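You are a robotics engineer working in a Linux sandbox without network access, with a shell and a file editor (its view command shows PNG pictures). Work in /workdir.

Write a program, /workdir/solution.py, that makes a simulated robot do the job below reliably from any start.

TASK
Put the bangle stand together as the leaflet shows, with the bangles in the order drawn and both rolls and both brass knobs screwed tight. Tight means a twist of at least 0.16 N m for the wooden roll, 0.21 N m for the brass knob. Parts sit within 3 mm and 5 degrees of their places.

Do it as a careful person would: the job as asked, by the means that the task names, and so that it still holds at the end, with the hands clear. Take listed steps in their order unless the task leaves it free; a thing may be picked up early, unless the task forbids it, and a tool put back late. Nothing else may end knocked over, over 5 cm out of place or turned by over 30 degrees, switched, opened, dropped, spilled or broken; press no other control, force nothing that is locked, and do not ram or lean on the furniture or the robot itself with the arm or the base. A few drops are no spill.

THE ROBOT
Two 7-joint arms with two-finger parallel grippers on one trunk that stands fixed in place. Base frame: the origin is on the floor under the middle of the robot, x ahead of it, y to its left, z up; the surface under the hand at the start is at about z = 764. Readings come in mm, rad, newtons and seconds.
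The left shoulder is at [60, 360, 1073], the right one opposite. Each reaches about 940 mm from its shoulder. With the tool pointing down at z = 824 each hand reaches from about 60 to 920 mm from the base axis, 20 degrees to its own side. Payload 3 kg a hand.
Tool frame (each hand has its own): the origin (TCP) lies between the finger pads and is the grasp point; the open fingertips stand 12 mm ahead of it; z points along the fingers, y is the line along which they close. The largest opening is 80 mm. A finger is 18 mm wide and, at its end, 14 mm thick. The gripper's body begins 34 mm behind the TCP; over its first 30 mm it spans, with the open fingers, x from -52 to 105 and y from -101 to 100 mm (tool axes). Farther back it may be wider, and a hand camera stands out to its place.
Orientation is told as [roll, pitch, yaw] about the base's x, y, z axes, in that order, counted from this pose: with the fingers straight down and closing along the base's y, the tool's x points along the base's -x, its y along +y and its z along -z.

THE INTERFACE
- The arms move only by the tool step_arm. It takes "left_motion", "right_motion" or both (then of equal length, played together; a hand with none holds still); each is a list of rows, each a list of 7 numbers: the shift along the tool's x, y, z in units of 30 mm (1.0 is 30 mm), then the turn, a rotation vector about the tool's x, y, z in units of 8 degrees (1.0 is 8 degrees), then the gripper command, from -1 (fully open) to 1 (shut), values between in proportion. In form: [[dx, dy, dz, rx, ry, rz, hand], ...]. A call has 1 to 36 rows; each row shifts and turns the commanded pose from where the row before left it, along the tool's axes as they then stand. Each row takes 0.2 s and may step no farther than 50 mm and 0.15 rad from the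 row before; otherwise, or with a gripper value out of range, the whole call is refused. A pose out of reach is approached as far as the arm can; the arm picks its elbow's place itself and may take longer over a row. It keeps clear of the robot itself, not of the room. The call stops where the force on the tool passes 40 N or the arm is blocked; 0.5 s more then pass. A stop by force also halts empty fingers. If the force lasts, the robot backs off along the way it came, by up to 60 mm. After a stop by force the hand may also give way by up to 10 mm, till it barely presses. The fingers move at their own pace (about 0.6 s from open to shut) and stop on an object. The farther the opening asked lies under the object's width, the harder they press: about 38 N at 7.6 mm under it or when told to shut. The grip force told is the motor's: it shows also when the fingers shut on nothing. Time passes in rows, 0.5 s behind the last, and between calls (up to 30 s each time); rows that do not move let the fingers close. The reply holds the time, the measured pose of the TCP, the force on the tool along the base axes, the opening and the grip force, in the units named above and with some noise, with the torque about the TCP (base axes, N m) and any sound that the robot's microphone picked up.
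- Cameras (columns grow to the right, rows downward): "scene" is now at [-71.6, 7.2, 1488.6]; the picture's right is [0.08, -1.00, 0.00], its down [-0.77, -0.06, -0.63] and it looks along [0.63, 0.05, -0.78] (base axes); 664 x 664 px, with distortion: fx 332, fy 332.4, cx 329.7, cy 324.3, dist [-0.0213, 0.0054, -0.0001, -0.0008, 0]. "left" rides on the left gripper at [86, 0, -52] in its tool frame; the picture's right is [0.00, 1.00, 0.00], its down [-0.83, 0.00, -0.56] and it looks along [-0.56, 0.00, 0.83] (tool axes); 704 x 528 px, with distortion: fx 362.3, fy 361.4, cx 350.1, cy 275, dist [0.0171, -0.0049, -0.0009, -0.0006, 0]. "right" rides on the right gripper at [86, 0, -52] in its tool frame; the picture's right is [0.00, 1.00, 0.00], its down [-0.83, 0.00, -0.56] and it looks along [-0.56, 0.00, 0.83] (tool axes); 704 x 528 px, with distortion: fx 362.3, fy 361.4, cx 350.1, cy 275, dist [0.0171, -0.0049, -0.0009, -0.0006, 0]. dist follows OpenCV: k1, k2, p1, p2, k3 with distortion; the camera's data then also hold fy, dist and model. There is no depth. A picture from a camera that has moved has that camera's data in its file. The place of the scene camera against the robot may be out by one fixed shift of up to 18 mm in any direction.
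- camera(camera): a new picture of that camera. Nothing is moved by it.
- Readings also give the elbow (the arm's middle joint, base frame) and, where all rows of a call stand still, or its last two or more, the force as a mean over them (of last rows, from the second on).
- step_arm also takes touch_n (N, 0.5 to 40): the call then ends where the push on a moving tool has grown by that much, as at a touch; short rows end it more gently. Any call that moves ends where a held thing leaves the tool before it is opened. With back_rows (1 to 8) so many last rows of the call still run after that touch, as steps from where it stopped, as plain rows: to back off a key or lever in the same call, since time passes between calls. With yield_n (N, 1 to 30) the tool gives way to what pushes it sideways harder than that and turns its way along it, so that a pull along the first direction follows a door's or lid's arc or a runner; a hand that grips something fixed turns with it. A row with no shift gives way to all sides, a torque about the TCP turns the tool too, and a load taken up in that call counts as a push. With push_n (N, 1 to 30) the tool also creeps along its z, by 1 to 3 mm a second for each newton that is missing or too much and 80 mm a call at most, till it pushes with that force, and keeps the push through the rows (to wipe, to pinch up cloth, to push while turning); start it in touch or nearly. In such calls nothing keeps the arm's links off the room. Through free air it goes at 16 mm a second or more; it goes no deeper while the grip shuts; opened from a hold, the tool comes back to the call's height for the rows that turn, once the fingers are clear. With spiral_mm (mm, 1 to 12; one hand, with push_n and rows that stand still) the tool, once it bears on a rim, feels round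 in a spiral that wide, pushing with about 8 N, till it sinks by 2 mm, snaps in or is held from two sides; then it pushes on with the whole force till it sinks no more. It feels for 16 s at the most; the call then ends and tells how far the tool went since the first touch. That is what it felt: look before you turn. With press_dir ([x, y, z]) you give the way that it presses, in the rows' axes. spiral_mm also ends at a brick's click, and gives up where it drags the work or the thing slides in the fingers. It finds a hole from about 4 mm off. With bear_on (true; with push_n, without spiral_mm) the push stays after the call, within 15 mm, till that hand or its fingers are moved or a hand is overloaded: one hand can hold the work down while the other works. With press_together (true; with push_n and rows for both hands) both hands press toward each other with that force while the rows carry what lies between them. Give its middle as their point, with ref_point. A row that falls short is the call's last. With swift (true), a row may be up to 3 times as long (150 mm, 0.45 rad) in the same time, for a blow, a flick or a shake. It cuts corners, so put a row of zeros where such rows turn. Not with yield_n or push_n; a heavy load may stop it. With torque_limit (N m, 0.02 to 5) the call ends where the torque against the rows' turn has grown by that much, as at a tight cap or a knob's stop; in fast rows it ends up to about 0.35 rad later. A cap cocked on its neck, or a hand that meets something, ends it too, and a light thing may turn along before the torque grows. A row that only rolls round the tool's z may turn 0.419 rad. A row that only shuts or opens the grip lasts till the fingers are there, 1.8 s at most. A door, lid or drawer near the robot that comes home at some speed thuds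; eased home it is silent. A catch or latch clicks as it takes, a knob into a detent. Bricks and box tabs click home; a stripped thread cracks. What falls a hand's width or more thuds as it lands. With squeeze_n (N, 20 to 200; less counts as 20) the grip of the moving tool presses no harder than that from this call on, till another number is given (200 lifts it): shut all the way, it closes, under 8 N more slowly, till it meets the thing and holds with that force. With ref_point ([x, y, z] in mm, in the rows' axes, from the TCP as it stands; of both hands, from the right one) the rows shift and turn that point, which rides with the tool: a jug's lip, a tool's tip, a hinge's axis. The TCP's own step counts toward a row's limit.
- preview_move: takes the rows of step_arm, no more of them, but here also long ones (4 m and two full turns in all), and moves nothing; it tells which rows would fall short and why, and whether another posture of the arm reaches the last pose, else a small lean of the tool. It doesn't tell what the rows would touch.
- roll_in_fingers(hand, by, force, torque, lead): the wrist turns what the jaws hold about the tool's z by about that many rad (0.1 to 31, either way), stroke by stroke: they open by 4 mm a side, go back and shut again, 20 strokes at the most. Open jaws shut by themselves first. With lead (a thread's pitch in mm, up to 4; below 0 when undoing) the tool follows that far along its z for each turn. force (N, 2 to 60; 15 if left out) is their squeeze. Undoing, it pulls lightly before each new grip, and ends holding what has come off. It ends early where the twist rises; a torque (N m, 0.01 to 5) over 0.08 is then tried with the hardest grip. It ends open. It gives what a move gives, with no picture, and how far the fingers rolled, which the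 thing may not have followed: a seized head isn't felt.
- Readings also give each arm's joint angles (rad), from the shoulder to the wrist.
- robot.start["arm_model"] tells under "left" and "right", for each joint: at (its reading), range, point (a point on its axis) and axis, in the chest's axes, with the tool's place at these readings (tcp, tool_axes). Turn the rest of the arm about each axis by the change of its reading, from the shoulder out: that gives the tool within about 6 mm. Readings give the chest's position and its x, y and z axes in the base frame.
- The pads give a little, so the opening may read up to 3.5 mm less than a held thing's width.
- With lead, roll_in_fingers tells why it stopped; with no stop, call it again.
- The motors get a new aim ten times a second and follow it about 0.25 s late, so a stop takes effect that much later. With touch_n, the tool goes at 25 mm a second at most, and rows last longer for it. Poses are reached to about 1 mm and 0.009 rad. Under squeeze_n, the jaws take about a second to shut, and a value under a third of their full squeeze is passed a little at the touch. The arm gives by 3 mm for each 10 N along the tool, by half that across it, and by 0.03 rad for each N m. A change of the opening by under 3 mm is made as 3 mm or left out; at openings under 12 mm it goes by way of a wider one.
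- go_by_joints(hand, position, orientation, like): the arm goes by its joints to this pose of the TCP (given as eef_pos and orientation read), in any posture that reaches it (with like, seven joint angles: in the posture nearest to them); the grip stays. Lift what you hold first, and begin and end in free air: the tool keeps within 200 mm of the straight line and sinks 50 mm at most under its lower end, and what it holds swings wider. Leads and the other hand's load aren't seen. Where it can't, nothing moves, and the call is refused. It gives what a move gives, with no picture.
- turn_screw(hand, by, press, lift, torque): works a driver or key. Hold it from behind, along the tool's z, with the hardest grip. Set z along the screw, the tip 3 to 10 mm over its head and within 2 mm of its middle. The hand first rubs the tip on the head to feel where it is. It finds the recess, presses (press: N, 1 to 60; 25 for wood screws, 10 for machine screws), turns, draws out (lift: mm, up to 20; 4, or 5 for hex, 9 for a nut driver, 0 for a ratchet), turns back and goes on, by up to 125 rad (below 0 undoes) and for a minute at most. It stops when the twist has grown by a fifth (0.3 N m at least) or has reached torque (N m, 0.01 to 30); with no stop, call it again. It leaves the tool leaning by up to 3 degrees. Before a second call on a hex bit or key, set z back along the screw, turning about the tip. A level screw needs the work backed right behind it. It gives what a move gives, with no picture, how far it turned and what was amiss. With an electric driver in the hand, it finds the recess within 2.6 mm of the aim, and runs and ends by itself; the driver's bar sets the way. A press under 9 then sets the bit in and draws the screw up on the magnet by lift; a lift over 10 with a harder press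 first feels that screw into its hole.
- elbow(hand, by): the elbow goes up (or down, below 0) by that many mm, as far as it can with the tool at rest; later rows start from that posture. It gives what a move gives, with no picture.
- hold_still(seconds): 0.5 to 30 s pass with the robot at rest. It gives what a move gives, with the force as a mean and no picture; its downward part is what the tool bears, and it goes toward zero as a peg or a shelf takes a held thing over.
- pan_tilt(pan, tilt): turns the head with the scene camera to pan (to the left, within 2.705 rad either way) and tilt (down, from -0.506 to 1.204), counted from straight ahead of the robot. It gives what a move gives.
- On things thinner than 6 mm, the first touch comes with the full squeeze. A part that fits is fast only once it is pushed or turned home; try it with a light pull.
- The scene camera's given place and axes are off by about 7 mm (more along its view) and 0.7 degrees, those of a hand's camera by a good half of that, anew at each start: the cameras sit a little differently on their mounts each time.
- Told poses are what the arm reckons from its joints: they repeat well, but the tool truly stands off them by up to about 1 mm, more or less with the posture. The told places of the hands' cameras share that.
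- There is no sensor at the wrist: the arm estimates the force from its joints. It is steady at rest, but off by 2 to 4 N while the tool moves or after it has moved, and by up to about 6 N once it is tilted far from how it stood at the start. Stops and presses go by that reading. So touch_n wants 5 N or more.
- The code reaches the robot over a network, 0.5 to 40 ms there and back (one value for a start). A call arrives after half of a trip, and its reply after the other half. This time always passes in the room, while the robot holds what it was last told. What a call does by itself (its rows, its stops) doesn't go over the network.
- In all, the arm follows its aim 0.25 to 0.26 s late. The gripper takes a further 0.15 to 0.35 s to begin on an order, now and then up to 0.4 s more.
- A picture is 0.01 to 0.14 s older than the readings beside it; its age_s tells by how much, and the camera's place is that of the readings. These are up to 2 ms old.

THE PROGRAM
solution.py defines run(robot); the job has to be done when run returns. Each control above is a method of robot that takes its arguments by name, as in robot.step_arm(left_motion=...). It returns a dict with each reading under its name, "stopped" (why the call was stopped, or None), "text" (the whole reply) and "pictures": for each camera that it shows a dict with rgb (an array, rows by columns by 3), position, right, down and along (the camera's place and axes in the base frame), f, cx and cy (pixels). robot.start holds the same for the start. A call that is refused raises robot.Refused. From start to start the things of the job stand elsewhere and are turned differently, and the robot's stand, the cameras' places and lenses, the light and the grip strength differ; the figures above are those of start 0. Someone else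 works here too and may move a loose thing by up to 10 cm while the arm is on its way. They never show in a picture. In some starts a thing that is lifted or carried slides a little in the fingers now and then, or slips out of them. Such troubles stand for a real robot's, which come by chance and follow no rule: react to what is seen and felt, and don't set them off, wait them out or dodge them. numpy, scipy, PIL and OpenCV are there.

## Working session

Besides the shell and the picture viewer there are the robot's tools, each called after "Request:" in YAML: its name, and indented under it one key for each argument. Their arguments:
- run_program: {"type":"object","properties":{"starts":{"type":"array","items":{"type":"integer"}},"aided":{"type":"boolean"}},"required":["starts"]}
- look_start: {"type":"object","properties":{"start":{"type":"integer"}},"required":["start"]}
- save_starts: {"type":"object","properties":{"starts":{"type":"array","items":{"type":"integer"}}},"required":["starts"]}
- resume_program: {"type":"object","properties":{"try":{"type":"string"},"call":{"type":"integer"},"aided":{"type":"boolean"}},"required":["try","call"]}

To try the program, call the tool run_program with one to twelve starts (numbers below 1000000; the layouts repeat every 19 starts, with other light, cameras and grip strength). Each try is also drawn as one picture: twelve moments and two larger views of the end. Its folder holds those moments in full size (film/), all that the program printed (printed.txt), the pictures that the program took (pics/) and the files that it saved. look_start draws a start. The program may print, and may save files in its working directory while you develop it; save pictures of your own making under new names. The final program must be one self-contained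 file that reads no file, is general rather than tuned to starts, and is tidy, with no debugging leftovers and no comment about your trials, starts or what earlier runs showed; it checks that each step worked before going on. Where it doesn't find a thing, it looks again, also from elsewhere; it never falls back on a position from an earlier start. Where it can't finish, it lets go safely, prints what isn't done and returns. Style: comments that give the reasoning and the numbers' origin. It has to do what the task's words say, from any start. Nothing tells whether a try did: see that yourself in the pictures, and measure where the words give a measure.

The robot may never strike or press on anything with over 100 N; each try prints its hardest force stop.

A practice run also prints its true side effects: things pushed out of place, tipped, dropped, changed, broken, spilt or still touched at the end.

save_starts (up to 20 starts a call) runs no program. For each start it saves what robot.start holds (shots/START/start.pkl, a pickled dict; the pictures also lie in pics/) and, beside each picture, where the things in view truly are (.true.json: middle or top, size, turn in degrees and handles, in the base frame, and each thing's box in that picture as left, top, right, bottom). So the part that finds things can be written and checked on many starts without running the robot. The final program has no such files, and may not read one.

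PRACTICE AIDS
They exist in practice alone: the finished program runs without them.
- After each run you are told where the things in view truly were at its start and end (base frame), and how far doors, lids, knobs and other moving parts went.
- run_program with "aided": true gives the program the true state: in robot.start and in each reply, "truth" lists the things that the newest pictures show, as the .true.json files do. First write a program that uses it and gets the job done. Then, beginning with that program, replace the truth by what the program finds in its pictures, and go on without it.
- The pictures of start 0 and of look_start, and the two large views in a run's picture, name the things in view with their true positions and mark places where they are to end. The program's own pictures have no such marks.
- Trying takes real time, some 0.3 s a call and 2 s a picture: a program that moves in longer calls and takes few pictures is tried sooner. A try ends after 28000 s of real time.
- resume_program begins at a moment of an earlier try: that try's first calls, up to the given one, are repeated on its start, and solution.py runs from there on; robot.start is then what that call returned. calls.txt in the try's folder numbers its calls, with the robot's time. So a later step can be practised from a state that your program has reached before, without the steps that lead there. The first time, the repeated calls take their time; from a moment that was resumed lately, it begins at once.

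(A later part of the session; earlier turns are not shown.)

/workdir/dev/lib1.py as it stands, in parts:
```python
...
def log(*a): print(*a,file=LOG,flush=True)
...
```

Request:
run_program:
  starts: [100,101,103,110,95,96,97,98]
  aided: true

```text
start 100: the program ran to its end; ended at 144 s after 109 calls; force stops 0; side effects: none; picture: runs/009_start100/film.png
truly, at the start (base frame, mm): bangle stand base middle [645.0, 20.0, 789.0], turned -90.0 degrees; top bar middle [783.0, 12.0, 779.0], turned -90.0 degrees; red bangle middle [660.0, -160.0, 780.0], turned -90.0 degrees; yellow bangle middle [570.0, 295.0, 780.0], turned -90.0 degrees; green bangle middle [460.0, -208.0, 771.0], turned -6.0 degrees; blue bangle middle [660.0, 200.0, 780.0], turned -90.0 degrees; white bangle middle [586.0, -280.0, 780.0], turned 133.0 degrees; purple bangle middle [665.0, 295.0, 780.0], turned -90.0 degrees; wooden roll middle [820.0, 157.0, 794.0], turned -30.0 degrees; wooden roll middle [921.0, -120.0, 785.0], turned -131.0 degrees; brass knob middle [755.0, 270.0, 783.0], turned -90.0 degrees; brass knob middle [755.0, -230.0, 783.0], turned -90.0 degrees; bangle stand kit board middle [680.0, 20.0, 768.0], turned -90.0 degrees; right tool box catch middle [738.0, -627.0, 896.0], turned to 0.0 degrees (shut 0.0, open 100.0); rubber mallet middle [760.0, -450.0, 793.0], turned 6.0 degrees
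truly, at the end (base frame, mm): bangle stand base middle [645.0, 20.0, 789.0], turned -90.0 degrees; top bar middle [783.0, 12.0, 779.0], turned -90.0 degrees; red bangle middle [660.0, -160.0, 780.0], turned -90.0 degrees; yellow bangle middle [570.0, 295.0, 780.0], turned -90.0 degrees; green bangle middle [460.0, -208.0, 771.0], turned -6.0 degrees; blue bangle middle [660.0, 200.0, 780.0], turned -90.0 degrees; white bangle middle [586.0, -280.0, 780.0], turned 133.0 degrees; purple bangle middle [665.0, 295.0, 780.0], turned -90.0 degrees; wooden roll middle [820.0, 157.0, 794.0], turned -30.0 degrees; wooden roll middle [921.0, -120.0, 785.0], turned -131.0 degrees; brass knob middle [755.0, 270.0, 783.0], turned -90.0 degrees; brass knob middle [755.0, -230.0, 783.0], turned -90.0 degrees; yellow t-shirt middle [477.0, -627.0, 775.0], its own corners (two of the hem, then the upper outer ends) [[586.0, -600.0, 777.0], [585.0, -675.0, 772.0], [506.0, -694.0, 773.0], [506.0, -564.0, 775.0]], the middle of its top edge [588.0, -623.0, 773.0], 29% lying open
truly, parts that move: right tool box catch turns from 0 (shut) to 100 (open) degrees: 0 at the start, 0 to 0 on the way, 0 at the end

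start 101: the program ran to its end; ended at 130 s after 106 calls; force stops 0; side effects: none; picture: runs/009_start101/film.png
truly, at the start (base frame, mm): bangle stand base middle [595.0, 20.0, 789.0], turned -90.0 degrees; top bar middle [785.0, 204.0, 779.0], turned 84.0 degrees; red bangle middle [610.0, -160.0, 780.0], turned -90.0 degrees; yellow bangle middle [520.0, 295.0, 780.0], turned -90.0 degrees; green bangle middle [559.0, -267.0, 780.0], turned 111.0 degrees; blue bangle middle [610.0, 200.0, 780.0], turned -90.0 degrees; white bangle middle [493.0, -142.0, 780.0], turned 100.0 degrees; purple bangle middle [615.0, 295.0, 780.0], turned -90.0 degrees; wooden roll middle [774.0, 26.0, 794.0], turned -41.0 degrees; wooden roll middle [693.0, -5.0, 794.0], turned 116.0 degrees; brass knob middle [705.0, 270.0, 783.0], turned -90.0 degrees; brass knob middle [705.0, -230.0, 783.0], turned -90.0 degrees; bangle stand kit board middle [630.0, 20.0, 768.0], turned -90.0 degrees; bangle stand leaflet middle [949.0, 150.0, 897.0], turned -92.0 degrees; blue cloth middle [850.0, 495.0, 776.0], its own corners [[805.0, 544.0, 767.0], [800.0, 534.0, 773.0], [785.0, 524.0, 773.0], [802.0, 542.0, 785.0]], 29% lying open
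truly, at the end (base frame, mm): bangle stand base middle [595.0, 20.0, 789.0], turned -90.0 degrees; top bar middle [785.0, 204.0, 779.0], turned 84.0 degrees; red bangle middle [610.0, -160.0, 780.0], turned -90.0 degrees; yellow bangle middle [520.0, 295.0, 780.0], turned -90.0 degrees; green bangle middle [559.0, -267.0, 780.0], turned 111.0 degrees; blue bangle middle [610.0, 200.0, 780.0], turned -90.0 degrees; white bangle middle [493.0, -142.0, 780.0], turned 100.0 degrees; purple bangle middle [615.0, 295.0, 780.0], turned -90.0 degrees; wooden roll middle [774.0, 26.0, 794.0], turned -41.0 degrees; wooden roll middle [693.0, -5.0, 794.0], turned 116.0 degrees; brass knob middle [705.0, 270.0, 783.0], turned -90.0 degrees; brass knob middle [705.0, -230.0, 783.0], turned -90.0 degrees; yellow t-shirt middle [427.0, -627.0, 775.0], its own corners (two of the hem, then the upper outer ends) [[536.0, -600.0, 777.0], [535.0, -675.0, 772.0], [456.0, -694.0, 773.0], [456.0, -564.0, 775.0]], the middle of its top edge [538.0, -623.0, 773.0], 29% lying open; right tool box catch middle [688.0, -627.0, 896.0], turned to 0.0 degrees (shut 0.0, open 100.0)
truly, parts that move: right tool box catch turns from 0 (shut) to 100 (open) degrees: 0 at the start, 0 to 0 on the way, 0 at the end

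start 103: the program ran to its end; ended at 136 s after 107 calls; force stops 0; side effects: none; picture: runs/009_start103/film.png
truly, at the start (base frame, mm): bangle stand base middle [695.0, -80.0, 789.0], turned -90.0 degrees; top bar middle [866.0, -82.0, 779.0], turned 75.0 degrees; red bangle middle [710.0, -260.0, 780.0], turned -90.0 degrees; yellow bangle middle [620.0, 195.0, 780.0], turned -90.0 degrees; green bangle middle [542.0, -370.0, 777.0], turned 1.0 degrees; blue bangle middle [710.0, 100.0, 780.0], turned -90.0 degrees; white bangle middle [505.0, -282.0, 771.0], turned 94.0 degrees; purple bangle middle [715.0, 195.0, 780.0], turned -90.0 degrees; wooden roll middle [805.0, 104.0, 794.0], turned -149.0 degrees; wooden roll middle [872.0, -223.0, 794.0], turned -161.0 degrees; brass knob middle [805.0, 170.0, 783.0], turned -90.0 degrees; brass knob middle [805.0, -330.0, 783.0], turned -90.0 degrees; bangle stand kit board middle [730.0, -80.0, 768.0], turned -90.0 degrees
truly, at the end (base frame, mm): bangle stand base middle [695.0, -80.0, 789.0], turned -90.0 degrees; top bar middle [866.0, -82.0, 779.0], turned 75.0 degrees; red bangle middle [710.0, -260.0, 780.0], turned -90.0 degrees; yellow bangle middle [620.0, 195.0, 780.0], turned -90.0 degrees; green bangle middle [542.0, -370.0, 777.0], turned 1.0 degrees; blue bangle middle [710.0, 100.0, 780.0], turned -90.0 degrees; white bangle middle [505.0, -282.0, 771.0], turned 94.0 degrees; purple bangle middle [715.0, 195.0, 780.0], turned -90.0 degrees; wooden roll middle [805.0, 104.0, 794.0], turned -149.0 degrees; wooden roll middle [872.0, -223.0, 794.0], turned -161.0 degrees; brass knob middle [805.0, 170.0, 783.0], turned -90.0 degrees; brass knob middle [805.0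, -330.0, 783.0], turned -90.0 degrees; yellow t-shirt middle [526.0, -728.0, 775.0], its own corners (two of the hem, then the upper outer ends) [[636.0, -700.0, 777.0], [635.0, -775.0, 772.0], [556.0, -794.0, 773.0], [555.0, -664.0, 775.0]], the middle of its top edge [638.0, -723.0, 773.0], 29% lying open
truly, parts that move: right tool box catch turns from 0 (shut) to 100 (open) degrees: 0 at the start, 0 to 0 on the way, 0 at the end

start 110: the program ran to its end; ended at 134 s after 107 calls; force stops 0; side effects: none; picture: runs/009_start110/film.png
truly, at the start (base frame, mm): bangle stand base middle [545.0, -30.0, 789.0], turned -90.0 degrees; top bar middle [714.0, -76.0, 779.0], turned 92.0 degrees; red bangle middle [560.0, -210.0, 780.0], turned -90.0 degrees; yellow bangle middle [470.0, 245.0, 780.0], turned -90.0 degrees; green bangle middle [425.0, -195.0, 780.0], turned -111.0 degrees; blue bangle middle [560.0, 150.0, 780.0], turned -90.0 degrees; white bangle middle [329.0, -191.0, 771.0], turned 102.0 degrees; purple bangle middle [565.0, 245.0, 780.0], turned -90.0 degrees; wooden roll middle [637.0, 99.0, 794.0], turned 2.0 degrees; wooden roll middle [852.0, -216.0, 785.0], turned -172.0 degrees; brass knob middle [655.0, 220.0, 783.0], turned -90.0 degrees; brass knob middle [655.0, -280.0, 783.0], turned -90.0 degrees; bangle stand kit board middle [580.0, -30.0, 768.0], turned -90.0 degrees; bangle stand leaflet middle [891.0, 57.0, 897.0], turned -94.0 degrees; rubber mallet middle [660.0, -500.0, 793.0], turned 6.0 degrees
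truly, at the end (base frame, mm): bangle stand base middle [545.0, -30.0, 789.0], turned -90.0 degrees; top bar middle [714.0, -76.0, 779.0], turned 92.0 degrees; red bangle middle [560.0, -210.0, 780.0], turned -90.0 degrees; yellow bangle middle [470.0, 245.0, 780.0], turned -90.0 degrees; green bangle middle [425.0, -195.0, 780.0], turned -111.0 degrees; blue bangle middle [560.0, 150.0, 780.0], turned -90.0 degrees; white bangle middle [329.0, -191.0, 771.0], turned 102.0 degrees; purple bangle middle [565.0, 245.0, 780.0], turned -90.0 degrees; wooden roll middle [637.0, 99.0, 794.0], turned 2.0 degrees; wooden roll middle [852.0, -216.0, 785.0], turned -172.0 degrees; brass knob middle [655.0, 220.0, 783.0], turned -90.0 degrees; brass knob middle [655.0, -280.0, 783.0], turned -90.0 degrees; yellow t-shirt middle [376.0, -678.0, 775.0], its own corners (two of the hem, then the upper outer ends) [[486.0, -650.0, 777.0], [485.0, -725.0, 772.0], [406.0, -744.0, 773.0], [405.0, -614.0, 775.0]], the middle of its top edge [488.0, -673.0, 773.0], 29% lying open; right tool box catch middle [638.0, -677.0, 896.0], turned to 0.0 degrees (shut 0.0, open 100.0)
truly, parts that move: right tool box catch turns from 0 (shut) to 100 (open) degrees: 0 at the start, 0 to 0 on the way, 0 at the end

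start 95: the program ran to its end; ended at 132 s after 105 calls; force stops 0; side effects: none; picture: runs/009_start95/film.png
truly, at the start (base frame, mm): bangle stand base middle [595.0, 70.0, 789.0], turned -90.0 degrees; top bar middle [715.0, 70.0, 779.0], turned -90.0 degrees; red bangle middle [610.0, -110.0, 780.0], turned -90.0 degrees; yellow bangle middle [520.0, 345.0, 780.0], turned -90.0 degrees; green bangle middle [559.0, -221.0, 780.0], turned -29.0 degrees; blue bangle middle [610.0, 250.0, 780.0], turned -90.0 degrees; white bangle middle [444.0, -228.0, 777.0], turned 134.0 degrees; purple bangle middle [615.0, 345.0, 780.0], turned -90.0 degrees; wooden roll middle [726.0, 260.0, 794.0], turned 176.0 degrees; wooden roll middle [750.0, -106.0, 794.0], turned -174.0 degrees; brass knob middle [705.0, 320.0, 783.0], turned -90.0 degrees; brass knob middle [705.0, -180.0, 783.0], turned -90.0 degrees; rubber mallet middle [710.0, -400.0, 793.0], turned 6.0 degrees; bangle stand kit board middle [630.0, 70.0, 768.0], turned -90.0 degrees; right tool box catch middle [688.0, -577.0, 896.0], turned to 0.0 degrees (shut 0.0, open 100.0); tape measure middle [970.0, -125.0, 797.0], turned -60.0 degrees
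truly, at the end (base frame, mm): bangle stand base middle [595.0, 70.0, 789.0], turned -90.0 degrees; top bar middle [715.0, 70.0, 779.0], turned -90.0 degrees; red bangle middle [610.0, -110.0, 780.0], turned -90.0 degrees; yellow bangle middle [520.0, 345.0, 780.0], turned -90.0 degrees; green bangle middle [559.0, -221.0, 780.0], turned -29.0 degrees; blue bangle middle [610.0, 250.0, 780.0], turned -90.0 degrees; white bangle middle [444.0, -228.0, 777.0], turned 134.0 degrees; purple bangle middle [615.0, 345.0, 780.0], turned -90.0 degrees; wooden roll middle [726.0, 260.0, 794.0], turned 176.0 degrees; wooden roll middle [750.0, -106.0, 794.0], turned -174.0 degrees; brass knob middle [705.0, 320.0, 783.0], turned -90.0 degrees; brass knob middle [705.0, -180.0, 783.0], turned -90.0 degrees; yellow t-shirt middle [426.0, -578.0, 775.0], its own corners (two of the hem, then the upper outer ends) [[536.0, -550.0, 777.0], [535.0, -625.0, 772.0], [456.0, -644.0, 773.0], [456.0, -514.0, 775.0]], the middle of its top edge [538.0, -573.0, 773.0], 29% lying open; right tool box catch middle [688.0, -577.0, 896.0], turned to 0.0 degrees (shut 0.0, open 100.0)
truly, parts that move: right tool box catch turns from 0 (shut) to 100 (open) degrees: 0 at the start, 0 to 0 on the way, 0 at the end

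start 96: the program ran to its end; ended at 139 s after 110 calls; force stops 0; side effects: none; picture: runs/009_start96/film.png
truly, at the start (base frame, mm): bangle stand base middle [545.0, 20.0, 789.0], turned -90.0 degrees; top bar middle [679.0, -1.0, 779.0], turned 47.0 degrees; red bangle middle [560.0, -160.0, 780.0], turned -90.0 degrees; yellow bangle middle [470.0, 295.0, 780.0], turned -90.0 degrees; green bangle middle [516.0, -301.0, 780.0], turned 142.0 degrees; blue bangle middle [560.0, 200.0, 780.0], turned -90.0 degrees; white bangle middle [430.0, -197.0, 780.0], turned 76.0 degrees; purple bangle middle [565.0, 295.0, 780.0], turned -90.0 degrees; wooden roll middle [672.0, 156.0, 794.0], turned -130.0 degrees; wooden roll middle [721.0, -176.0, 794.0], turned -62.0 degrees; brass knob middle [655.0, 270.0, 783.0], turned -90.0 degrees; brass knob middle [655.0, -230.0, 783.0], turned -90.0 degrees; bangle stand leaflet middle [864.0, 108.0, 897.0], turned -90.0 degrees; bangle stand kit board middle [580.0, 20.0, 768.0], turned -90.0 degrees; rubber mallet middle [660.0, -450.0, 793.0], turned 6.0 degrees; blue cloth middle [800.0, 495.0, 776.0], its own corners [[755.0, 543.0, 767.0], [751.0, 534.0, 773.0], [735.0, 524.0, 773.0], [753.0, 542.0, 785.0]], 29% lying open
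truly, at the end (base frame, mm): bangle stand base middle [545.0, 20.0, 789.0], turned -90.0 degrees; top bar middle [679.0, -1.0, 779.0], turned 47.0 degrees; red bangle middle [560.0, -160.0, 780.0], turned -90.0 degrees; yellow bangle middle [470.0, 295.0, 780.0], turned -90.0 degrees; green bangle middle [516.0, -301.0, 780.0], turned 142.0 degrees; blue bangle middle [560.0, 200.0, 780.0], turned -90.0 degrees; white bangle middle [430.0, -197.0, 780.0], turned 76.0 degrees; purple bangle middle [565.0, 295.0, 780.0], turned -90.0 degrees; wooden roll middle [672.0, 156.0, 794.0], turned -130.0 degrees; wooden roll middle [721.0, -176.0, 794.0], turned -62.0 degrees; brass knob middle [655.0, 270.0, 783.0], turned -90.0 degrees; brass knob middle [655.0, -230.0, 783.0], turned -90.0 degrees; yellow t-shirt middle [376.0, -628.0, 775.0], its own corners (two of the hem, then the upper outer ends) [[486.0, -600.0, 777.0], [485.0, -675.0, 772.0], [406.0, -694.0, 773.0], [406.0, -564.0, 775.0]], the middle of its top edge [488.0, -623.0, 773.0], 29% lying open; right tool box catch middle [638.0, -627.0, 896.0], turned to 0.0 degrees (shut 0.0, open 100.0)
truly, parts that move: right tool box catch turns from 0 (shut) to 100 (open) degrees: 0 at the start, 0 to 0 on the way, 0 at the end

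start 97: the program ran to its end; ended at 144 s after 109 calls; force stops 0; side effects: none; picture: runs/009_start97/film.png
truly, at the start (base frame, mm): bangle stand base middle [595.0, -30.0, 789.0], turned -90.0 degrees; top bar middle [719.0, -66.0, 779.0], turned -105.0 degrees; red bangle middle [610.0, -210.0, 780.0], turned -90.0 degrees; yellow bangle middle [520.0, 245.0, 780.0], turned -90.0 degrees; green bangle middle [469.0, -352.0, 780.0], turned 70.0 degrees; blue bangle middle [610.0, 150.0, 780.0], turned -90.0 degrees; white bangle middle [445.0, -175.0, 777.0], turned -88.0 degrees; purple bangle middle [615.0, 245.0, 780.0], turned -90.0 degrees; wooden roll middle [772.0, 74.0, 794.0], turned 157.0 degrees; wooden roll middle [765.0, -249.0, 794.0], turned 133.0 degrees; brass knob middle [705.0, 220.0, 783.0], turned -90.0 degrees; brass knob middle [705.0, -280.0, 783.0], turned -90.0 degrees; bangle stand kit board middle [630.0, -30.0, 768.0], turned -90.0 degrees; bangle stand leaflet middle [943.0, 92.0, 897.0], turned -86.0 degrees; blue cloth middle [850.0, 445.0, 776.0], its own corners [[805.0, 493.0, 767.0], [801.0, 484.0, 773.0], [785.0, 474.0, 773.0], [803.0, 492.0, 785.0]], 29% lying open; rubber mallet middle [710.0, -500.0, 793.0], turned 6.0 degrees
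truly, at the end (base frame, mm): bangle stand base middle [595.0, -30.0, 789.0], turned -90.0 degrees; top bar middle [719.0, -66.0, 779.0], turned -105.0 degrees; red bangle middle [610.0, -210.0, 780.0], turned -90.0 degrees; yellow bangle middle [520.0, 245.0, 780.0], turned -90.0 degrees; green bangle middle [469.0, -352.0, 780.0], turned 70.0 degrees; blue bangle middle [610.0, 150.0, 780.0], turned -90.0 degrees; white bangle middle [445.0, -175.0, 777.0], turned -88.0 degrees; purple bangle middle [615.0, 245.0, 780.0], turned -90.0 degrees; wooden roll middle [772.0, 74.0, 794.0], turned 157.0 degrees; wooden roll middle [765.0, -249.0, 794.0], turned 133.0 degrees; brass knob middle [705.0, 220.0, 783.0], turned -90.0 degrees; brass knob middle [705.0, -280.0, 783.0], turned -90.0 degrees; yellow t-shirt middle [426.0, -678.0, 775.0], its own corners (two of the hem, then the upper outer ends) [[536.0, -650.0, 777.0], [535.0, -725.0, 772.0], [456.0, -744.0, 773.0], [455.0, -614.0, 775.0]], the middle of its top edge [538.0, -673.0, 773.0], 29% lying open; right tool box catch middle [688.0, -677.0, 896.0], turned to 0.0 degrees (shut 0.0, open 100.0)
truly, parts that move: right tool box catch turns from 0 (shut) to 100 (open) degrees: 0 at the start, 0 to 0 on the way, 0 at the end

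start 98: the program ran to its end; ended at 145 s after 111 calls; force stops 0; side effects: none; picture: runs/009_start98/film.png
truly, at the start (base frame, mm): bangle stand base middle [545.0, 20.0, 789.0], turned -90.0 degrees; top bar middle [693.0, -10.0, 779.0], turned 71.0 degrees; red bangle middle [560.0, -160.0, 780.0], turned -90.0 degrees; yellow bangle middle [470.0, 295.0, 780.0], turned -90.0 degrees; green bangle middle [414.0, -331.0, 780.0], turned 75.0 degrees; blue bangle middle [560.0, 200.0, 780.0], turned -90.0 degrees; white bangle middle [414.0, -176.0, 780.0], turned -11.0 degrees; purple bangle middle [565.0, 295.0, 780.0], turned -90.0 degrees; wooden roll middle [727.0, 237.0, 794.0], turned -61.0 degrees; wooden roll middle [655.0, -145.0, 817.0], turned -90.0 degrees; brass knob middle [655.0, 270.0, 783.0], turned -90.0 degrees; brass knob middle [655.0, -230.0, 783.0], turned -90.0 degrees; bangle stand kit board middle [580.0, 20.0, 768.0], turned -90.0 degrees; rubber mallet middle [660.0, -450.0, 793.0], turned 6.0 degrees; right tool box catch middle [638.0, -627.0, 896.0], turned to 0.0 degrees (shut 0.0, open 100.0); bangle stand leaflet middle [892.0, 131.0, 897.0], turned -91.0 degrees
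truly, at the end (base frame, mm): bangle stand base middle [545.0, 20.0, 789.0], turned -90.0 degrees; top bar middle [693.0, -10.0, 779.0], turned 71.0 degrees; red bangle middle [560.0, -160.0, 780.0], turned -90.0 degrees; yellow bangle middle [470.0, 295.0, 780.0], turned -90.0 degrees; green bangle middle [414.0, -331.0, 780.0], turned 75.0 degrees; blue bangle middle [560.0, 200.0, 780.0], turned -90.0 degrees; white bangle middle [414.0, -176.0, 780.0], turned -11.0 degrees; purple bangle middle [565.0, 295.0, 780.0], turned -90.0 degrees; wooden roll middle [727.0, 237.0, 794.0], turned -61.0 degrees; wooden roll middle [655.0, -145.0, 817.0], turned -90.0 degrees; brass knob middle [655.0, 270.0, 783.0], turned -90.0 degrees; brass knob middle [655.0, -230.0, 783.0], turned -90.0 degrees; yellow t-shirt middle [377.0, -627.0, 775.0], its own corners (two of the hem, then the upper outer ends) [[486.0, -600.0, 777.0], [485.0, -675.0, 772.0], [406.0, -694.0, 773.0], [406.0, -564.0, 775.0]], the middle of its top edge [488.0, -623.0, 773.0], 29% lying open; right tool box catch middle [638.0, -627.0, 896.0], turned to 0.0 degrees (shut 0.0, open 100.0)
truly, parts that move: right tool box catch turns from 0 (shut) to 100 (open) degrees: 0 at the start, 0 to 0 on the way, 0 at the end
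```

```bash
cd /workdir
cut -c1-900 runs/009_start100/log.txt; ls runs/009_start100/*.pkl | xargs -n1 basename | tr '\n' ' '; python - <<'E'
import pickle,cv2,numpy as np
ims=[]
for n,sl in (('009_start100/base0_left',0),('009_start101/base0_right',0),('009_start103/base2_left',0)):
    d=pickle.load(open(f'runs/{n}.pkl','rb')); im=d['pic']['rgb'][::-1,::-1,::-1][:180]; ims.append(cv2.resize(cv2.convertScaleAbs(im,alpha=1.5),None,fx=2,fy=2,interpolation=cv2.INTER_CUBIC))
cv2.imwrite('v/m.png',np.vstack(ims))
E
```

```text
1.1965951919555664 {'stopped': None, 'text': 'left hand would fall short: row 2, 3 (row 2: the arm is stretched; short by 555.0 mm and 0.0 rad; another posture of the arm reaches the last pose)', 'left hand would fall short': 'row 2, 3 (row 2: the arm is stretched; short by 555.0 mm and 0.0 rad; another posture of the arm reaches the last pose)', 'truth': [{'name': 'bangle stand base', 'centre': [645.0, 20.0, 789.0], 'size': [220.0, 104.0, 32.0], 'yaw': -90.0, 'tilt': 0, 'foot_top_z': [773.0, 805.0]}, {'name': 'top bar', 'centre': [783.0, 12.0, 779.0], 'size': [164.0, 32.0, 12.0], 'yaw': -90.0, 'tilt': 0, 'foot_top_z': [773.0, 785.0]}, {'name': 'red bangle', 'centre': [660.0, -160.0, 780.0], 'size': [60.0, 60.0, 14.0], 'yaw': -90.0, 'tilt': 0, 'foot_top_z': [773.0, 787.0]}, {'name': 'yellow bangle', 'centre': [570.0, 295.0, 780.0], 'size': [60.0, 60.0, 14.0], 'yaw': -90.0, 'tilt': 0, 'fo
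0.2489337921142578 {'stopped': None, 'text': 'every row is in reach', 'every row is in reach': '', 'truth': [{'name': 'bangle stand base', 'centre': [645.0, 20.0, 789.0], 'size': [220.0, 104.0, 32.0], 'yaw': -90.0, 'tilt': 0, 'foot_top_z': [773.0, 805.0]}, {'name': 'top bar', 'centre': [783.0, 12.0, 779.0], 'size': [164.0, 32.0, 12.0], 'yaw': -90.0, 'tilt': 0, 'foot_top_z': [773.0, 785.0]}, {'name': 'red bangle', 'centre': [660.0, -160.0, 780.0], 'size': [60.0, 60.0, 14.0], 'yaw': -90.0, 'tilt': 0, 'foot_top_z': [773.0, 787.0]}, {'name': 'yellow bangle', 'centre': [570.0, 295.0, 780.0], 'size': [60.0, 60.0, 14.0], 'yaw': -90.0, 'tilt': 0, 'foot_top_z': [773.0, 787.0]}, {'name': 'green bangle', 'centre': [460.0, -208.0, 771.0], 'size': [60.0, 60.0, 14.0], 'yaw': -6.0, 'tilt': 0, 'foot_top_z': [764.0, 778.0]}, {'name': 'blue bangle', 'centre': [660.0, 200.0, 780.0], 'size': [60.0, 60.0, 14
1.2339115142822266 {'stopped': None, 'text': 'left hand would fall short: row 1 (row 1: the arm would meet the other arm; short by 111.0 mm and 0.0 rad; no clear posture reaches the last pose from here)', 'left hand would fall short': 'row 1 (row 1: the arm would meet the other arm; short by 111.0 mm and 0.0 rad; no clear posture reaches the last pose from here)', 'truth': [{'name': 'bangle stand base', 'centre': [645.0, 20.0, 789.0], 'size': [220.0, 104.0, 32.0], 'yaw': -90.0, 'tilt': 0, 'foot_top_z': [773.0, 805.0]}, {'name': 'top bar', 'centre': [783.0, 12.0, 779.0], 'size': [164.0, 32.0, 12.0], 'yaw': -90.0, 'tilt': 0, 'foot_top_z': [773.0, 785.0]}, {'name': 'red bangle', 'centre': [660.0, -160.0, 780.0], 'size': [60.0, 60.0, 14.0], 'yaw': -90.0, 'tilt': 0, 'foot_top_z': [773.0, 787.0]}, {'name': 'yellow bangle', 'centre': [570.0, 295.0, 780.0], 'size': [60.0, 60.0, 14.0], 'yaw': -90
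1.2516329288482666 {'stopped': None, 'text': 'left hand would fall short: row 2 (row 2: joint 2, 7 at its end (1 is at the shoulder); short by 1.0 mm and 2.025 rad; another posture of the arm reaches the last pose)', 'left hand would fall short': 'row 2 (row 2: joint 2, 7 at its end (1 is at the shoulder); short by 1.0 mm and 2.025 rad; another posture of the arm reaches the last pose)', 'truth': [{'name': 'bangle stand base', 'centre': [645.0, 20.0, 789.0], 'size': [220.0, 104.0, 32.0], 'yaw': -90.0, 'tilt': 0, 'foot_top_z': [773.0, 805.0]}, {'name': 'top bar', 'centre': [783.0, 12.0, 779.0], 'size': [164.0, 32.0, 12.0], 'yaw': -90.0, 'tilt': 0, 'foot_top_z': [773.0, 785.0]}, {'name': 'red bangle', 'centre': [660.0, -160.0, 780.0], 'size': [60.0, 60.0, 14.0], 'yaw': -90.0, 'tilt': 0, 'foot_top_z': [773.0, 787.0]}, {'name': 'yellow bangle', 'centre': [570.0, 295.0, 780.0], 'size': [60.0,
base0_left.pkl base0_right.pkl base1_left.pkl base1_right.pkl base2_left.pkl base2_right.pkl base3_left.pkl base3_right.pkl hov0_bangle_left.pkl hov0_bar_right.pkl hov1_bangle_left.pkl hov1_bangle_right.pkl hov2_bangle_left.pkl hov2_bangle_right.pkl hov3_bangle_right.pkl hov3_roll_left.pkl hov4_knob_left.pkl hov4_roll_right.pkl hov5_knob_right.pkl scene.pkl sv0_left.pkl sv0_right.pkl sv1_left.pkl sv1_right.pkl 
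```

View /workdir/v/m.png

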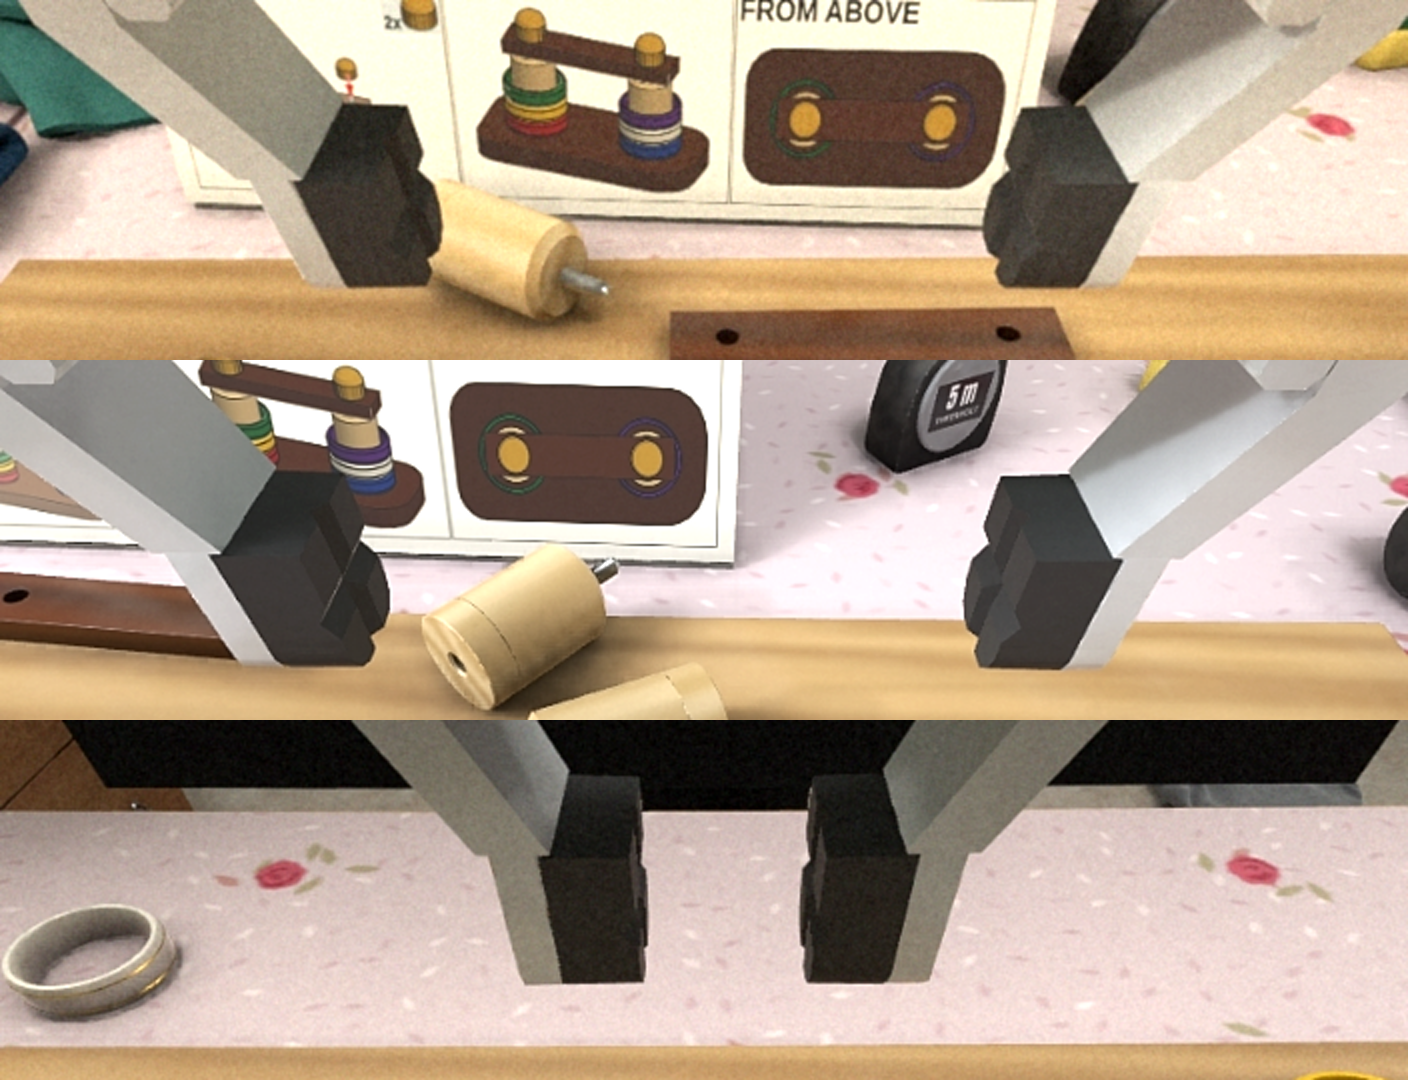

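```bash
cd /workdir; cat > dev/a_geo.py <<'E'
"""Puts the bangle stand together: rolls, bangles, top bar, knobs.

Lengths are in mm, angles in rad unless a name says degrees. A pose is a 4 x 4 matrix.
"""
import itertools

import cv2
import numpy as np
from scipy.spatial import ConvexHull
from scipy.spatial.transform import Rotation

X, Y, Z = np.eye(3)
DEG = np.pi / 180


# ---------------------------------------------------------------- geometry

def pose(position=(0, 0, 0), turn=(0, 0, 0)):
    """The pose with this position and this rotation (a matrix or a rotation vector)."""
    result = np.eye(4)
    turn = np.asarray(turn, float)
    result[:3, :3] = turn if turn.ndim == 2 else cv2.Rodrigues(turn)[0]
    result[:3, 3] = position
    return result


def inverse(frame):
    return pose(-frame[:3, 3] @ frame[:3, :3], frame[:3, :3].T)


def apply(frame, points):
    return np.asarray(points, float) @ frame[:3, :3].T + frame[:3, 3]


def shifted(frame, by):
    return pose(frame[:3, 3] + by, frame[:3, :3])


def raised(frame, by):
    return shifted(frame, by * Z)


def rotation_vector(frame):
    return Rotation.from_matrix(frame[:3, :3]).as_rotvec()


def heading(vector):
    return np.arctan2(vector[1], vector[0])


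def wrapped(angle):
    return (angle + np.pi) % (2 * np.pi) - np.pi


def lean(frame):
    """The angle between a part's own z and the vertical."""
    return np.arccos(np.clip(frame[2, 2], -1, 1))


def apart(a, b):
    """The level distance between two poses."""
    return np.linalg.norm(a[:2, 3] - b[:2, 3])


def circle(radius, z, x=0, y=0, sides=48):
    angle = np.linspace(0, 2 * np.pi, sides + 1)
    return np.c_[x + radius * np.cos(angle), y + radius * np.sin(angle), np.full(sides + 1, z)]


def turned(profile, x=0, y=0, sides=48):
    """The corners of a solid of revolution with the profile [(radius, z), ...]."""
    return np.vstack([circle(radius, z, x, y, sides) for radius, z in profile])


def outline(half_x, half_y, z, radius=0):
    """A closed rectangle, its corners rounded by the radius."""
    ring = circle(radius, z, sides=24)
    corners = [ring[6 * i:6 * i + (7 if radius else 1)] + [sx * (half_x - radius), sy * (half_y - radius), 0]
               for i, (sx, sy) in enumerate([(1, 1), (-1, 1), (-1, -1), (1, -1)])]
    return np.vstack(corners + [corners[0][:1]])


def box(xs, ys, zs):
    return np.array(list(itertools.product(xs, ys, zs)), float)


def along(lines, spacing):
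    """Evenly spaced points on polylines, and the lines' directions there."""
    starts = np.vstack([line[:-1] for line in lines])
    steps = np.vstack([np.diff(line, axis=0) for line in lines])
    lengths = np.linalg.norm(steps, axis=1) + 1e-9
    ends = np.cumsum(lengths)
    marks = np.arange(spacing / 2, ends[-1], spacing)
    index = np.searchsorted(ends, marks)
    directions = steps[index] / lengths[index, None]
    return starts[index] + directions * (marks - ends[index] + lengths[index])[:, None], directions


class Shape:
    """A thing as convex solids, whose silhouettes are edges in a picture, and further sharp lines."""

    def __init__(self, solids, lines=()):
        self.solids, self.lines = solids, list(lines)
        self.faces = [np.unique(ConvexHull(solid).equations.round(5), axis=0) for solid in solids]
        corners = np.vstack(self.solids + self.lines)
        self.middle = (corners.min(0) + corners.max(0)) / 2

    def hides(self, points, eye, margin):
        """Which sight lines pass through the solids grown by the margin (all in the thing's frame)."""
        hidden = np.zeros(len(points), bool)
        for faces in self.faces:
            outside = points @ faces[:, :3].T + faces[:, 3] - margin
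            rate = (eye - points) @ faces[:, :3].T + 1e-9
            crossing = -outside / rate
            enter = np.where(rate < 0, crossing, 0).max(1).clip(0)
            hidden |= enter < np.where(rate > 0, crossing, 1).min(1)
        return hidden
E
cat > dev/b_shapes.py <<'E'


# ---------------------------------------------------------------- the kit and the hand
# All sizes were measured in close pictures. A part's frame lies in the middle of its underside,
# z up as it sits in the finished stand, y along the base or the bar.

TABLE_Z = 764
BOARD_HALF, BOARD_HEIGHT = (170, 380), 9
BASE_HEIGHT, BASE_STUD, STUD_Y, STUD_RADIUS = 20, 12, 60, 4
ROLL_RADIUS, ROLL_BODY, ROLL_LENGTH = 21, 66, 89
BANGLE_RADIUS, BANGLE_HEIGHT = 30, 14
BAR_HALF, BAR_HEIGHT = (16, 82), 12
KNOB_RADIUS, KNOB_BAND, KNOB_HEIGHT = 14, 12, 21


def stud(z0, z1, y=0):
    return turned([(STUD_RADIUS, z0), (STUD_RADIUS, z1 - 1), (STUD_RADIUS - 1, z1)], y=y, sides=16)


SHAPES = {
    'board': Shape([np.vstack([outline(*BOARD_HALF, z) for z in (0, BOARD_HEIGHT)])]),
    'base': Shape([np.vstack([outline(52, 110, 0, 25), outline(52, 110, BASE_HEIGHT - 2, 25),
                              outline(50, 108, BASE_HEIGHT, 23)])]
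                  + [stud(BASE_HEIGHT, BASE_HEIGHT + BASE_STUD, y) for y in (STUD_Y, -STUD_Y)]),
    'roll': Shape([turned([(ROLL_RADIUS, 0), (ROLL_RADIUS, ROLL_BODY - 4), (17.5, ROLL_BODY)]),
                   stud(ROLL_BODY, ROLL_LENGTH)],
                  [circle(ROLL_RADIUS, ROLL_BODY - 4), circle(17.5, ROLL_BODY), circle(ROLL_RADIUS, 0),
                   circle(4.3, 0)]),
    'bangle': Shape([turned([(BANGLE_RADIUS, 0), (BANGLE_RADIUS, BANGLE_HEIGHT)])],
                    [circle(BANGLE_RADIUS, BANGLE_HEIGHT), circle(26.8, BANGLE_HEIGHT)]),
    'bar': Shape([np.vstack([outline(*BAR_HALF, z) for z in (0, BAR_HEIGHT)])],
                 [outline(*BAR_HALF, BAR_HEIGHT)] + [circle(4.6, BAR_HEIGHT, y=y) for y in (STUD_Y, -STUD_Y)]),
    'knob': Shape([turned([(KNOB_RADIUS, 0)] + [(KNOB_RADIUS * np.cos(a), KNOB_BAND + 9 * np.sin(a))
                                                 for a in np.linspace(0, 1.5, 9)], sides=32)],
                  [circle(KNOB_RADIUS, KNOB_BAND)]),
}


def mirrored(pieces, gap):
    """Both fingers' pieces, given for one finger with y counted from the face of its pad."""
    return [(piece + gap / 2 * Y) * [1, side, 1] for piece in pieces for side in (1, -1)]


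FINGER = [box((-9, 9), (0, 14), (-8, 12)),
          np.vstack([box((-9, 9), (6, 16), (-8,)), box((-11, 11), (10, 27), (-37,))])]
E
cat > dev/c_fit.py <<'E'


# ---------------------------------------------------------------- fitting shapes to pictures

class View:
    """A picture with its camera (x right, y down, z along the view) and the hand that it shows."""

    # Changes of hue count double: shadows and wood grain are mostly changes of brightness.
    OPPONENT = np.float32([[1 / 3, 1 / 3, 1 / 3], [1.5, -1.5, 0], [0, 1.5, -1.5]])

    def __init__(self, picture, camera, tool, gap):
        self.lens = picture
        self.camera, self.tool, self.gap = camera, tool, gap
        self.rgb = cv2.GaussianBlur(np.float32(picture['rgb']), (0, 0), 0.7)
        self.tone = cv2.transform(np.log(self.rgb + 12), self.OPPONENT)
        self.fingers = Shape(mirrored(FINGER, gap))

    def project(self, points):
        seen = (points - self.camera[:3, 3]) @ self.camera[:3, :3]
        depth = np.maximum(seen[..., 2], 1)
        x, y = np.clip(seen[..., 0] / depth, -3, 3), np.clip(seen[..., 1] / depth, -3, 3)
        k1, k2, p1, p2, _ = self.lens['dist']
        r2 = np.minimum(x * x + y * y, 2.5)
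        radial = 1 + k1 * r2 + k2 * r2 * r2
        u = x * radial + 2 * p1 * x * y + p2 * (r2 + 2 * x * x)
        v = y * radial + 2 * p2 * x * y + p1 * (r2 + 2 * y * y)
        return np.stack([self.lens['cx'] + self.lens['f'] * u, self.lens['cy'] + self.lens['fy'] * v], -1)

    def inside(self, pixels, border=4):
        return ((pixels > border) & (pixels < np.array(self.rgb.shape[1::-1]) - 1 - border)).all(-1)

    def open_to(self, points, others):
        """Which points are in the picture and behind neither the fingers nor the others."""
        clear = self.inside(self.project(points))
        for shape, frame, margin in others:
            back = inverse(frame)
            clear &= ~shape.hides(apply(back, points), apply(back, self.camera[:3, 3]), margin)
        return clear


def sample(image, pixels):
    return cv2.remap(image, np.float32(pixels), None, cv2.INTER_LINEAR, borderMode=cv2.BORDER_REPLICATE)


def edges_seen(shape, frame, view, others):
    """Points about 5 pixels apart on the edges that the view should show, and their directions."""
    eye = apply(inverse(frame), view.camera[:3, 3])
    lines = list(shape.lines)
    for solid in shape.solids:
        rim = cv2.convexHull(np.float32(100 * sight(solid, eye)), returnPoints=False)[:, 0]
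        lines.append(solid[np.r_[rim, rim[0]]])
    points, directions = along(lines, 5 * np.linalg.norm(eye - shape.middle) / view.lens['f'])
    shown = ~shape.hides(points, eye, -0.25)
    points, directions = apply(frame, points[shown]), directions[shown] @ frame[:3, :3].T
    shown = view.open_to(points, others)
    return points[shown], directions[shown]


def sight(points, eye):
    """Where an ideal camera at the eye, aimed at the points, would see them."""
    rays = points - eye
    ahead = (rays / np.linalg.norm(rays, axis=1, keepdims=True)).mean(0)
    across = np.linalg.svd(ahead[None])[2][1:]
    return rays @ across.T / np.maximum(rays @ ahead, 1)[:, None]


def edge_evidence(points, directions, view, pivot, reach):
    """Searches the picture across each edge point, up to the reach (pixels) to either side.

    Gives the offsets and strengths (0 to 1) of the steps found there, and how far each point
    goes across its edge for a small shift and turn of the thing about the pivot.
    """
    pixels = view.project(points)
    flow = view.project(points[:, None] + 0.01 * np.eye(3)) - pixels[:, None]
    tangent = np.einsum('nk,nkj->nj', directions, flow)
    tangent /= np.linalg.norm(tangent, axis=1, keepdims=True) + 1e-12
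    normal = tangent[:, ::-1] * [1, -1]
    by_shift = np.einsum('nkj,nj->nk', flow, normal) / 0.01
    slope = np.c_[by_shift, np.cross(points - pivot, by_shift)]

    offsets = np.arange(-reach - 2, reach + 3.)
    line = pixels[:, None] + offsets[:, None] * normal[:, None]
    tones = [sample(view.tone, line + side * tangent[:, None]) for side in (-2, -1, 0, 1, 2)]
    profile = np.mean(tones, 0)
    step = np.linalg.norm(profile[:, 2:] - profile[:, :-2], axis=2) / 2
    lengthwise = np.linalg.norm(tones[0] + tones[1] - tones[3] - tones[4], axis=2)[:, 2:-2] / 6
    before, here, after = step[:, :-2], step[:, 1:-1], step[:, 2:]
    peak = (here > before) & (here >= after)
    # A step of 3 % a pixel is twice the pictures' grain; an edge that runs aslant is another edge.
    strength = peak * here ** 2 / (here ** 2 + 0.03 ** 2 + 6 * lengthwise ** 2)
    between = np.where(peak, (before - after) / (2 * (before - 2 * here + after) - 1e-9), 0)
    best = np.argsort(-strength, axis=1)[:, :max(4, reach)]
    return np.take_along_axis(offsets[2:-2] + between, best, 1), np.take_along_axis(strength, best, 1), slope


def best_change(offsets, strengths, slope, home, blur, tries):
    """The change of the pose that lays most edge points on steps of the picture.

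    The slope is per unit of the expected error, and home is the change back to the expected pose.
    """
    def agreement(changes, width):
        miss = offsets - (changes @ slope.T)[..., None]
        return strengths * np.exp(-0.5 * (miss / width) ** 2)

    def merit(changes, width):
        return agreement(changes, width).max(2).mean(1) - 0.008 * ((changes - home) ** 2).sum(1)

    changes = np.zeros((1, 6))
    if tries:
        drawn = np.vstack([changes, home + np.random.default_rng(0).normal(size=(tries, 6))])
        changes = drawn[np.argsort(-merit(np.float32(drawn), blur))[:12]]
    for width in np.geomspace(blur, 0.8, 10):
        weights = agreement(changes, width)
        weights /= weights.sum(2, keepdims=True) + 0.15
        # Neighbouring points err alike, so about eight of them count as one measurement.
        normal = np.einsum('cn,ni,nj->cij', weights.sum(2), slope, slope) / (8 * width ** 2) + np.eye(6)
        pull = (weights * offsets).sum(2) @ slope / (8 * width ** 2) + home
        changes = np.linalg.solve(normal, pull[..., None])[..., 0]
    best = changes[np.argmax(merit(changes, 1.0))]
    return best, agreement(best[None], 1.0).max(2)[0]


def fit(shape, guess, views, error, axes=None, others=(), fingers=True):
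    """Fits a shape's pose to the views. Gives the pose and the share of its edges that were found.

    The error is that expected of the guess: three shifts and three turns (degrees) along the axes.
    """
    axes = np.eye(3) if axes is None else axes[:3, :3]
    scale = np.kron(np.eye(2), axes) * (np.array(error) * [1, 1, 1, DEG, DEG, DEG])
    frame, total, score = guess, np.zeros(6), 0
    pivot = apply(guess, shape.middle)
    for tries in (1500, 300, 0):
        found, reach = [], 4
        seen = [(view, *edges_seen(shape, frame, view, [*others, *[(view.fingers, view.tool, 1.5)] * fingers]))
                for view in views]
        seen = [each for each in seen if len(each[1]) > 8]
        if sum(len(points) for _, points, _ in seen) < 20:
            return frame, 0
        middle = apply(frame, shape.middle)
        if tries:
            spread = max(np.linalg.norm(edge_evidence(p[::4], d[::4], view, middle, 1)[2] @ scale, axis=1).mean()
                         for view, p, d in seen)
            reach = int(np.clip(2.5 * spread * (1 if tries > 1000 else 0.3), 5, 45))
        found = [edge_evidence(points, directions, view, middle, reach) for view, points, directions in seen]
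        offsets, strengths, slope = [np.float32(np.vstack(each)) for each in zip(*found)]
        thin = slice(None, None, 1 + len(slope) // 150 if tries else 1)
        change, agreed = best_change(offsets[thin], strengths[thin], (slope @ scale)[thin], -total,
                                     max(1.2, reach / 8), tries)
        total = total + change
        step = scale @ total
        frame = pose(pivot + step[:3], step[3:]) @ pose(-pivot) @ guess
        score = agreed.mean()
    return frame, score
E
cat > dev/off.py <<'E'
import sys,pickle,glob,os,time
import numpy as np
G={}
def load(*mods):
    src=''.join(open(f'/workdir/dev/{m}.py').read() for m in mods); exec(compile(src,'built','exec'),G); return G
R0=np.diag([-1.,1,-1])
def P(position,R):
    T=np.eye(4); T[:3,:3]=R; T[:3,3]=position; return T
from scipy.spatial.transform import Rotation as Rot
def campose(p): 
    u,_,vt=np.linalg.svd(np.array([p['right'],p['down'],p['along']]).T); return P(p['position'],u@vt)
def toolpose(r,h): return P(r[h+'_eef_pos'],Rot.from_euler('xyz',r[h+'_orientation']).as_matrix()@R0)
def truepose(t):
    n=t['name'].split()[-1]; c=np.array(t['centre']); yaw=np.radians(t['yaw']+90)
    h=dict(base=16,bangle=7,bar=6,knob=10.5,roll=44.5,board=4.5)[n]
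    z=t['foot_top_z'][0] if t['tilt']==0 else c[2]-h
    return n,P([c[0],c[1],z],Rot.from_rotvec([0,0,yaw]).as_matrix())
def draw(view,items,scale=1,others=()):
    import cv2
    im=cv2.resize(np.ascontiguousarray(view.lens['rgb'][:,:,::-1]),None,fx=scale,fy=scale,interpolation=cv2.INTER_CUBIC)
    for shape,fr in items:
        p,_=G['edges_seen'](shape,fr,view,list(others))
        for u in view.project(p): cv2.circle(im,tuple(np.int32(np.round(((u+.5)*scale-.5)*16))),12,(0,255,0),-1,cv2.LINE_AA,4)
    return im
E
cat > dev/cal1.py <<'E'
from off import *
from scipy.optimize import least_squares
g=load('a_geo','b_shapes','c_fit'); globals().update({k:v for k,v in g.items() if not k.startswith('__')})
out={}
for d in sorted(glob.glob('/workdir/runs/009_*')):
  for h in('left','right'):
    D=[(os.path.basename(f),pickle.load(open(f,'rb'))) for f in sorted(glob.glob(f'{d}/*_{h}.pkl'))]
    mount=inverse(toolpose(D[0][1]['last'],h))@campose(D[0][1]['pic'])
    x=np.zeros(6); t0=time.time()
    for it in range(2):
        M=pose(mount[:3,3]+x[:3],pose(turn=x[3:]*DEG)[:3,:3]@mount[:3,:3]); obs=[]
        for n,e in D:
            tool=campose(e['pic'])@inverse(mount); v=View(e['pic'],tool@M,tool,e['last'][h+'_finger_gap'])
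            for t in e['truth']:
                if t['name'].split()[-1] in('bangle','knob') and t['tilt']==0:
                    k,T=truepose(t); c=apply(T,SHAPES[k].middle)
                    if not v.inside(v.project(c),30): continue
                    s=[3,1][it]
                    F,sc=fit(SHAPES[k],T,[v],[s,s,s,0,0,0])
                    if sc>.5: obs.append((tool,c,apply(inverse(v.camera),apply(F,SHAPES[k].middle)),sc,k))
        def res(x):
            M=pose(mount[:3,3]+x[:3],pose(turn=x[3:]*DEG)[:3,:3]@mount[:3,:3]); r=[]
            for tool,c,o,sc,k in obs:
                q=apply(inverse(tool@M),c); r.append(q-o*np.linalg.norm(q)/np.linalg.norm(o))
            return np.ravel(r)
        s=least_squares(res,x,loss='soft_l1',f_scale=.5); x=s.x
    print(d[-8:],h,mount[:3,3].round(1),np.degrees(rotation_vector(mount)).round(1),'x',x.round(2),len(obs),'rms',np.sqrt((s.fun**2).mean()*1.5).round(2),'sc',np.mean([o[3] for o in obs]).round(2),round(time.time()-t0),flush=True)
    out[d,h]=(mount,pose(mount[:3,3]+x[:3],pose(turn=x[3:]*DEG)[:3,:3]@mount[:3,:3]),x)
pickle.dump(out,open('/workdir/dev/cal.pkl','wb'))
E
cd dev; python cal1.py
```

```text
start100 left [ 85.8   0.1 -52.6] [-26.8 -26.9  87.1] x [ 1.5   1.93 -3.49  0.45  0.26  0.32] 27 rms 0.59 sc 0.63 2
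start100 right [ 86.2  -0.  -52.3] [-26.9 -26.8  87.1] x [ 0.4  -0.14  2.72  0.15 -0.18  0.32] 21 rms 0.47 sc 0.65 1
start101 left [ 85.6  -0.1 -52.7] [-26.7 -26.9  87.1] x [ 3.44  0.14  3.78 -0.16 -0.15 -0.31] 20 rms 0.7 sc 0.6 2
start101 right [ 86.4   0.2 -51.8] [-26.7 -26.9  87.1] x [-5.51 -4.62 -0.04  0.14 -0.08 -0.23] 25 rms 0.63 sc 0.65 2
start103 left [ 86.5   0.9 -52.8] [-26.8 -26.9  87. ] x [-4.9   1.13  6.72 -0.53 -0.35 -0.02] 28 rms 0.42 sc 0.61 2
start103 right [ 86.4   0.1 -52. ] [-26.8 -26.9  87.1] x [ 4.29  1.64  2.7  -0.51  0.01 -0.14] 18 rms 0.42 sc 0.61 1
start110 left [ 87.2  -0.1 -52.5] [-26.8 -26.9  87.1] x [ 2.91  2.48 -2.64  0.33 -0.3  -0.03] 21 rms 0.66 sc 0.59 2
start110 right [ 86.4   0.4 -52. ] [-26.8 -26.9  87. ] x [ 3.49  4.12 -3.38  0.16  0.11 -0.11] 19 rms 0.45 sc 0.63 1
_start95 left [ 86.9  -0.6 -52.3] [-26.7 -26.8  87.1] x [ 0.89  3.51 -0.93 -0.12 -0.39 -0.06] 29 rms 0.5 sc 0.61 2
_start95 right [ 86.2   0.2 -52.2] [-26.7 -26.8  87.1] x [-3.28 -2.05  6.05  0.56 -0.57 -0.16] 16 rms 0.42 sc 0.6 1
_start96 left [ 85.8   0.4 -53. ] [-26.7 -26.8  87.1] x [-2.41  1.5   2.49 -0.31 -0.01 -0.3 ] 25 rms 0.49 sc 0.62 2
_start96 right [ 86.7   0.1 -51.9] [-26.8 -26.9  87.1] x [-0.22 -0.26  2.37 -0.01  0.01  0.02] 22 rms 0.54 sc 0.62 2
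_start97 left [ 85.8  -0.5 -52.6] [-26.7 -26.9  87. ] x [-5.49 -3.82 -1.49 -0.29  0.44  0.16] 23 rms 0.33 sc 0.63 2
_start97 right [ 86.6  -0.4 -51.9] [-26.8 -26.8  87. ] x [ 0.63 -1.2   3.11 -0.04 -0.01 -0.13] 14 rms 0.31 sc 0.63 1
_start98 left [ 87.2   0.  -52.9] [-26.8 -26.9  87.1] x [ 5.83 -0.37 -0.03  0.01 -0.56  0.02] 28 rms 0.57 sc 0.63 2
_start98 right [ 86.3   0.1 -52. ] [-26.9 -26.9  87.1] x [-2.83  1.52  5.32  0.09 -0.42 -0.43] 21 rms 0.34 sc 0.62 2
```

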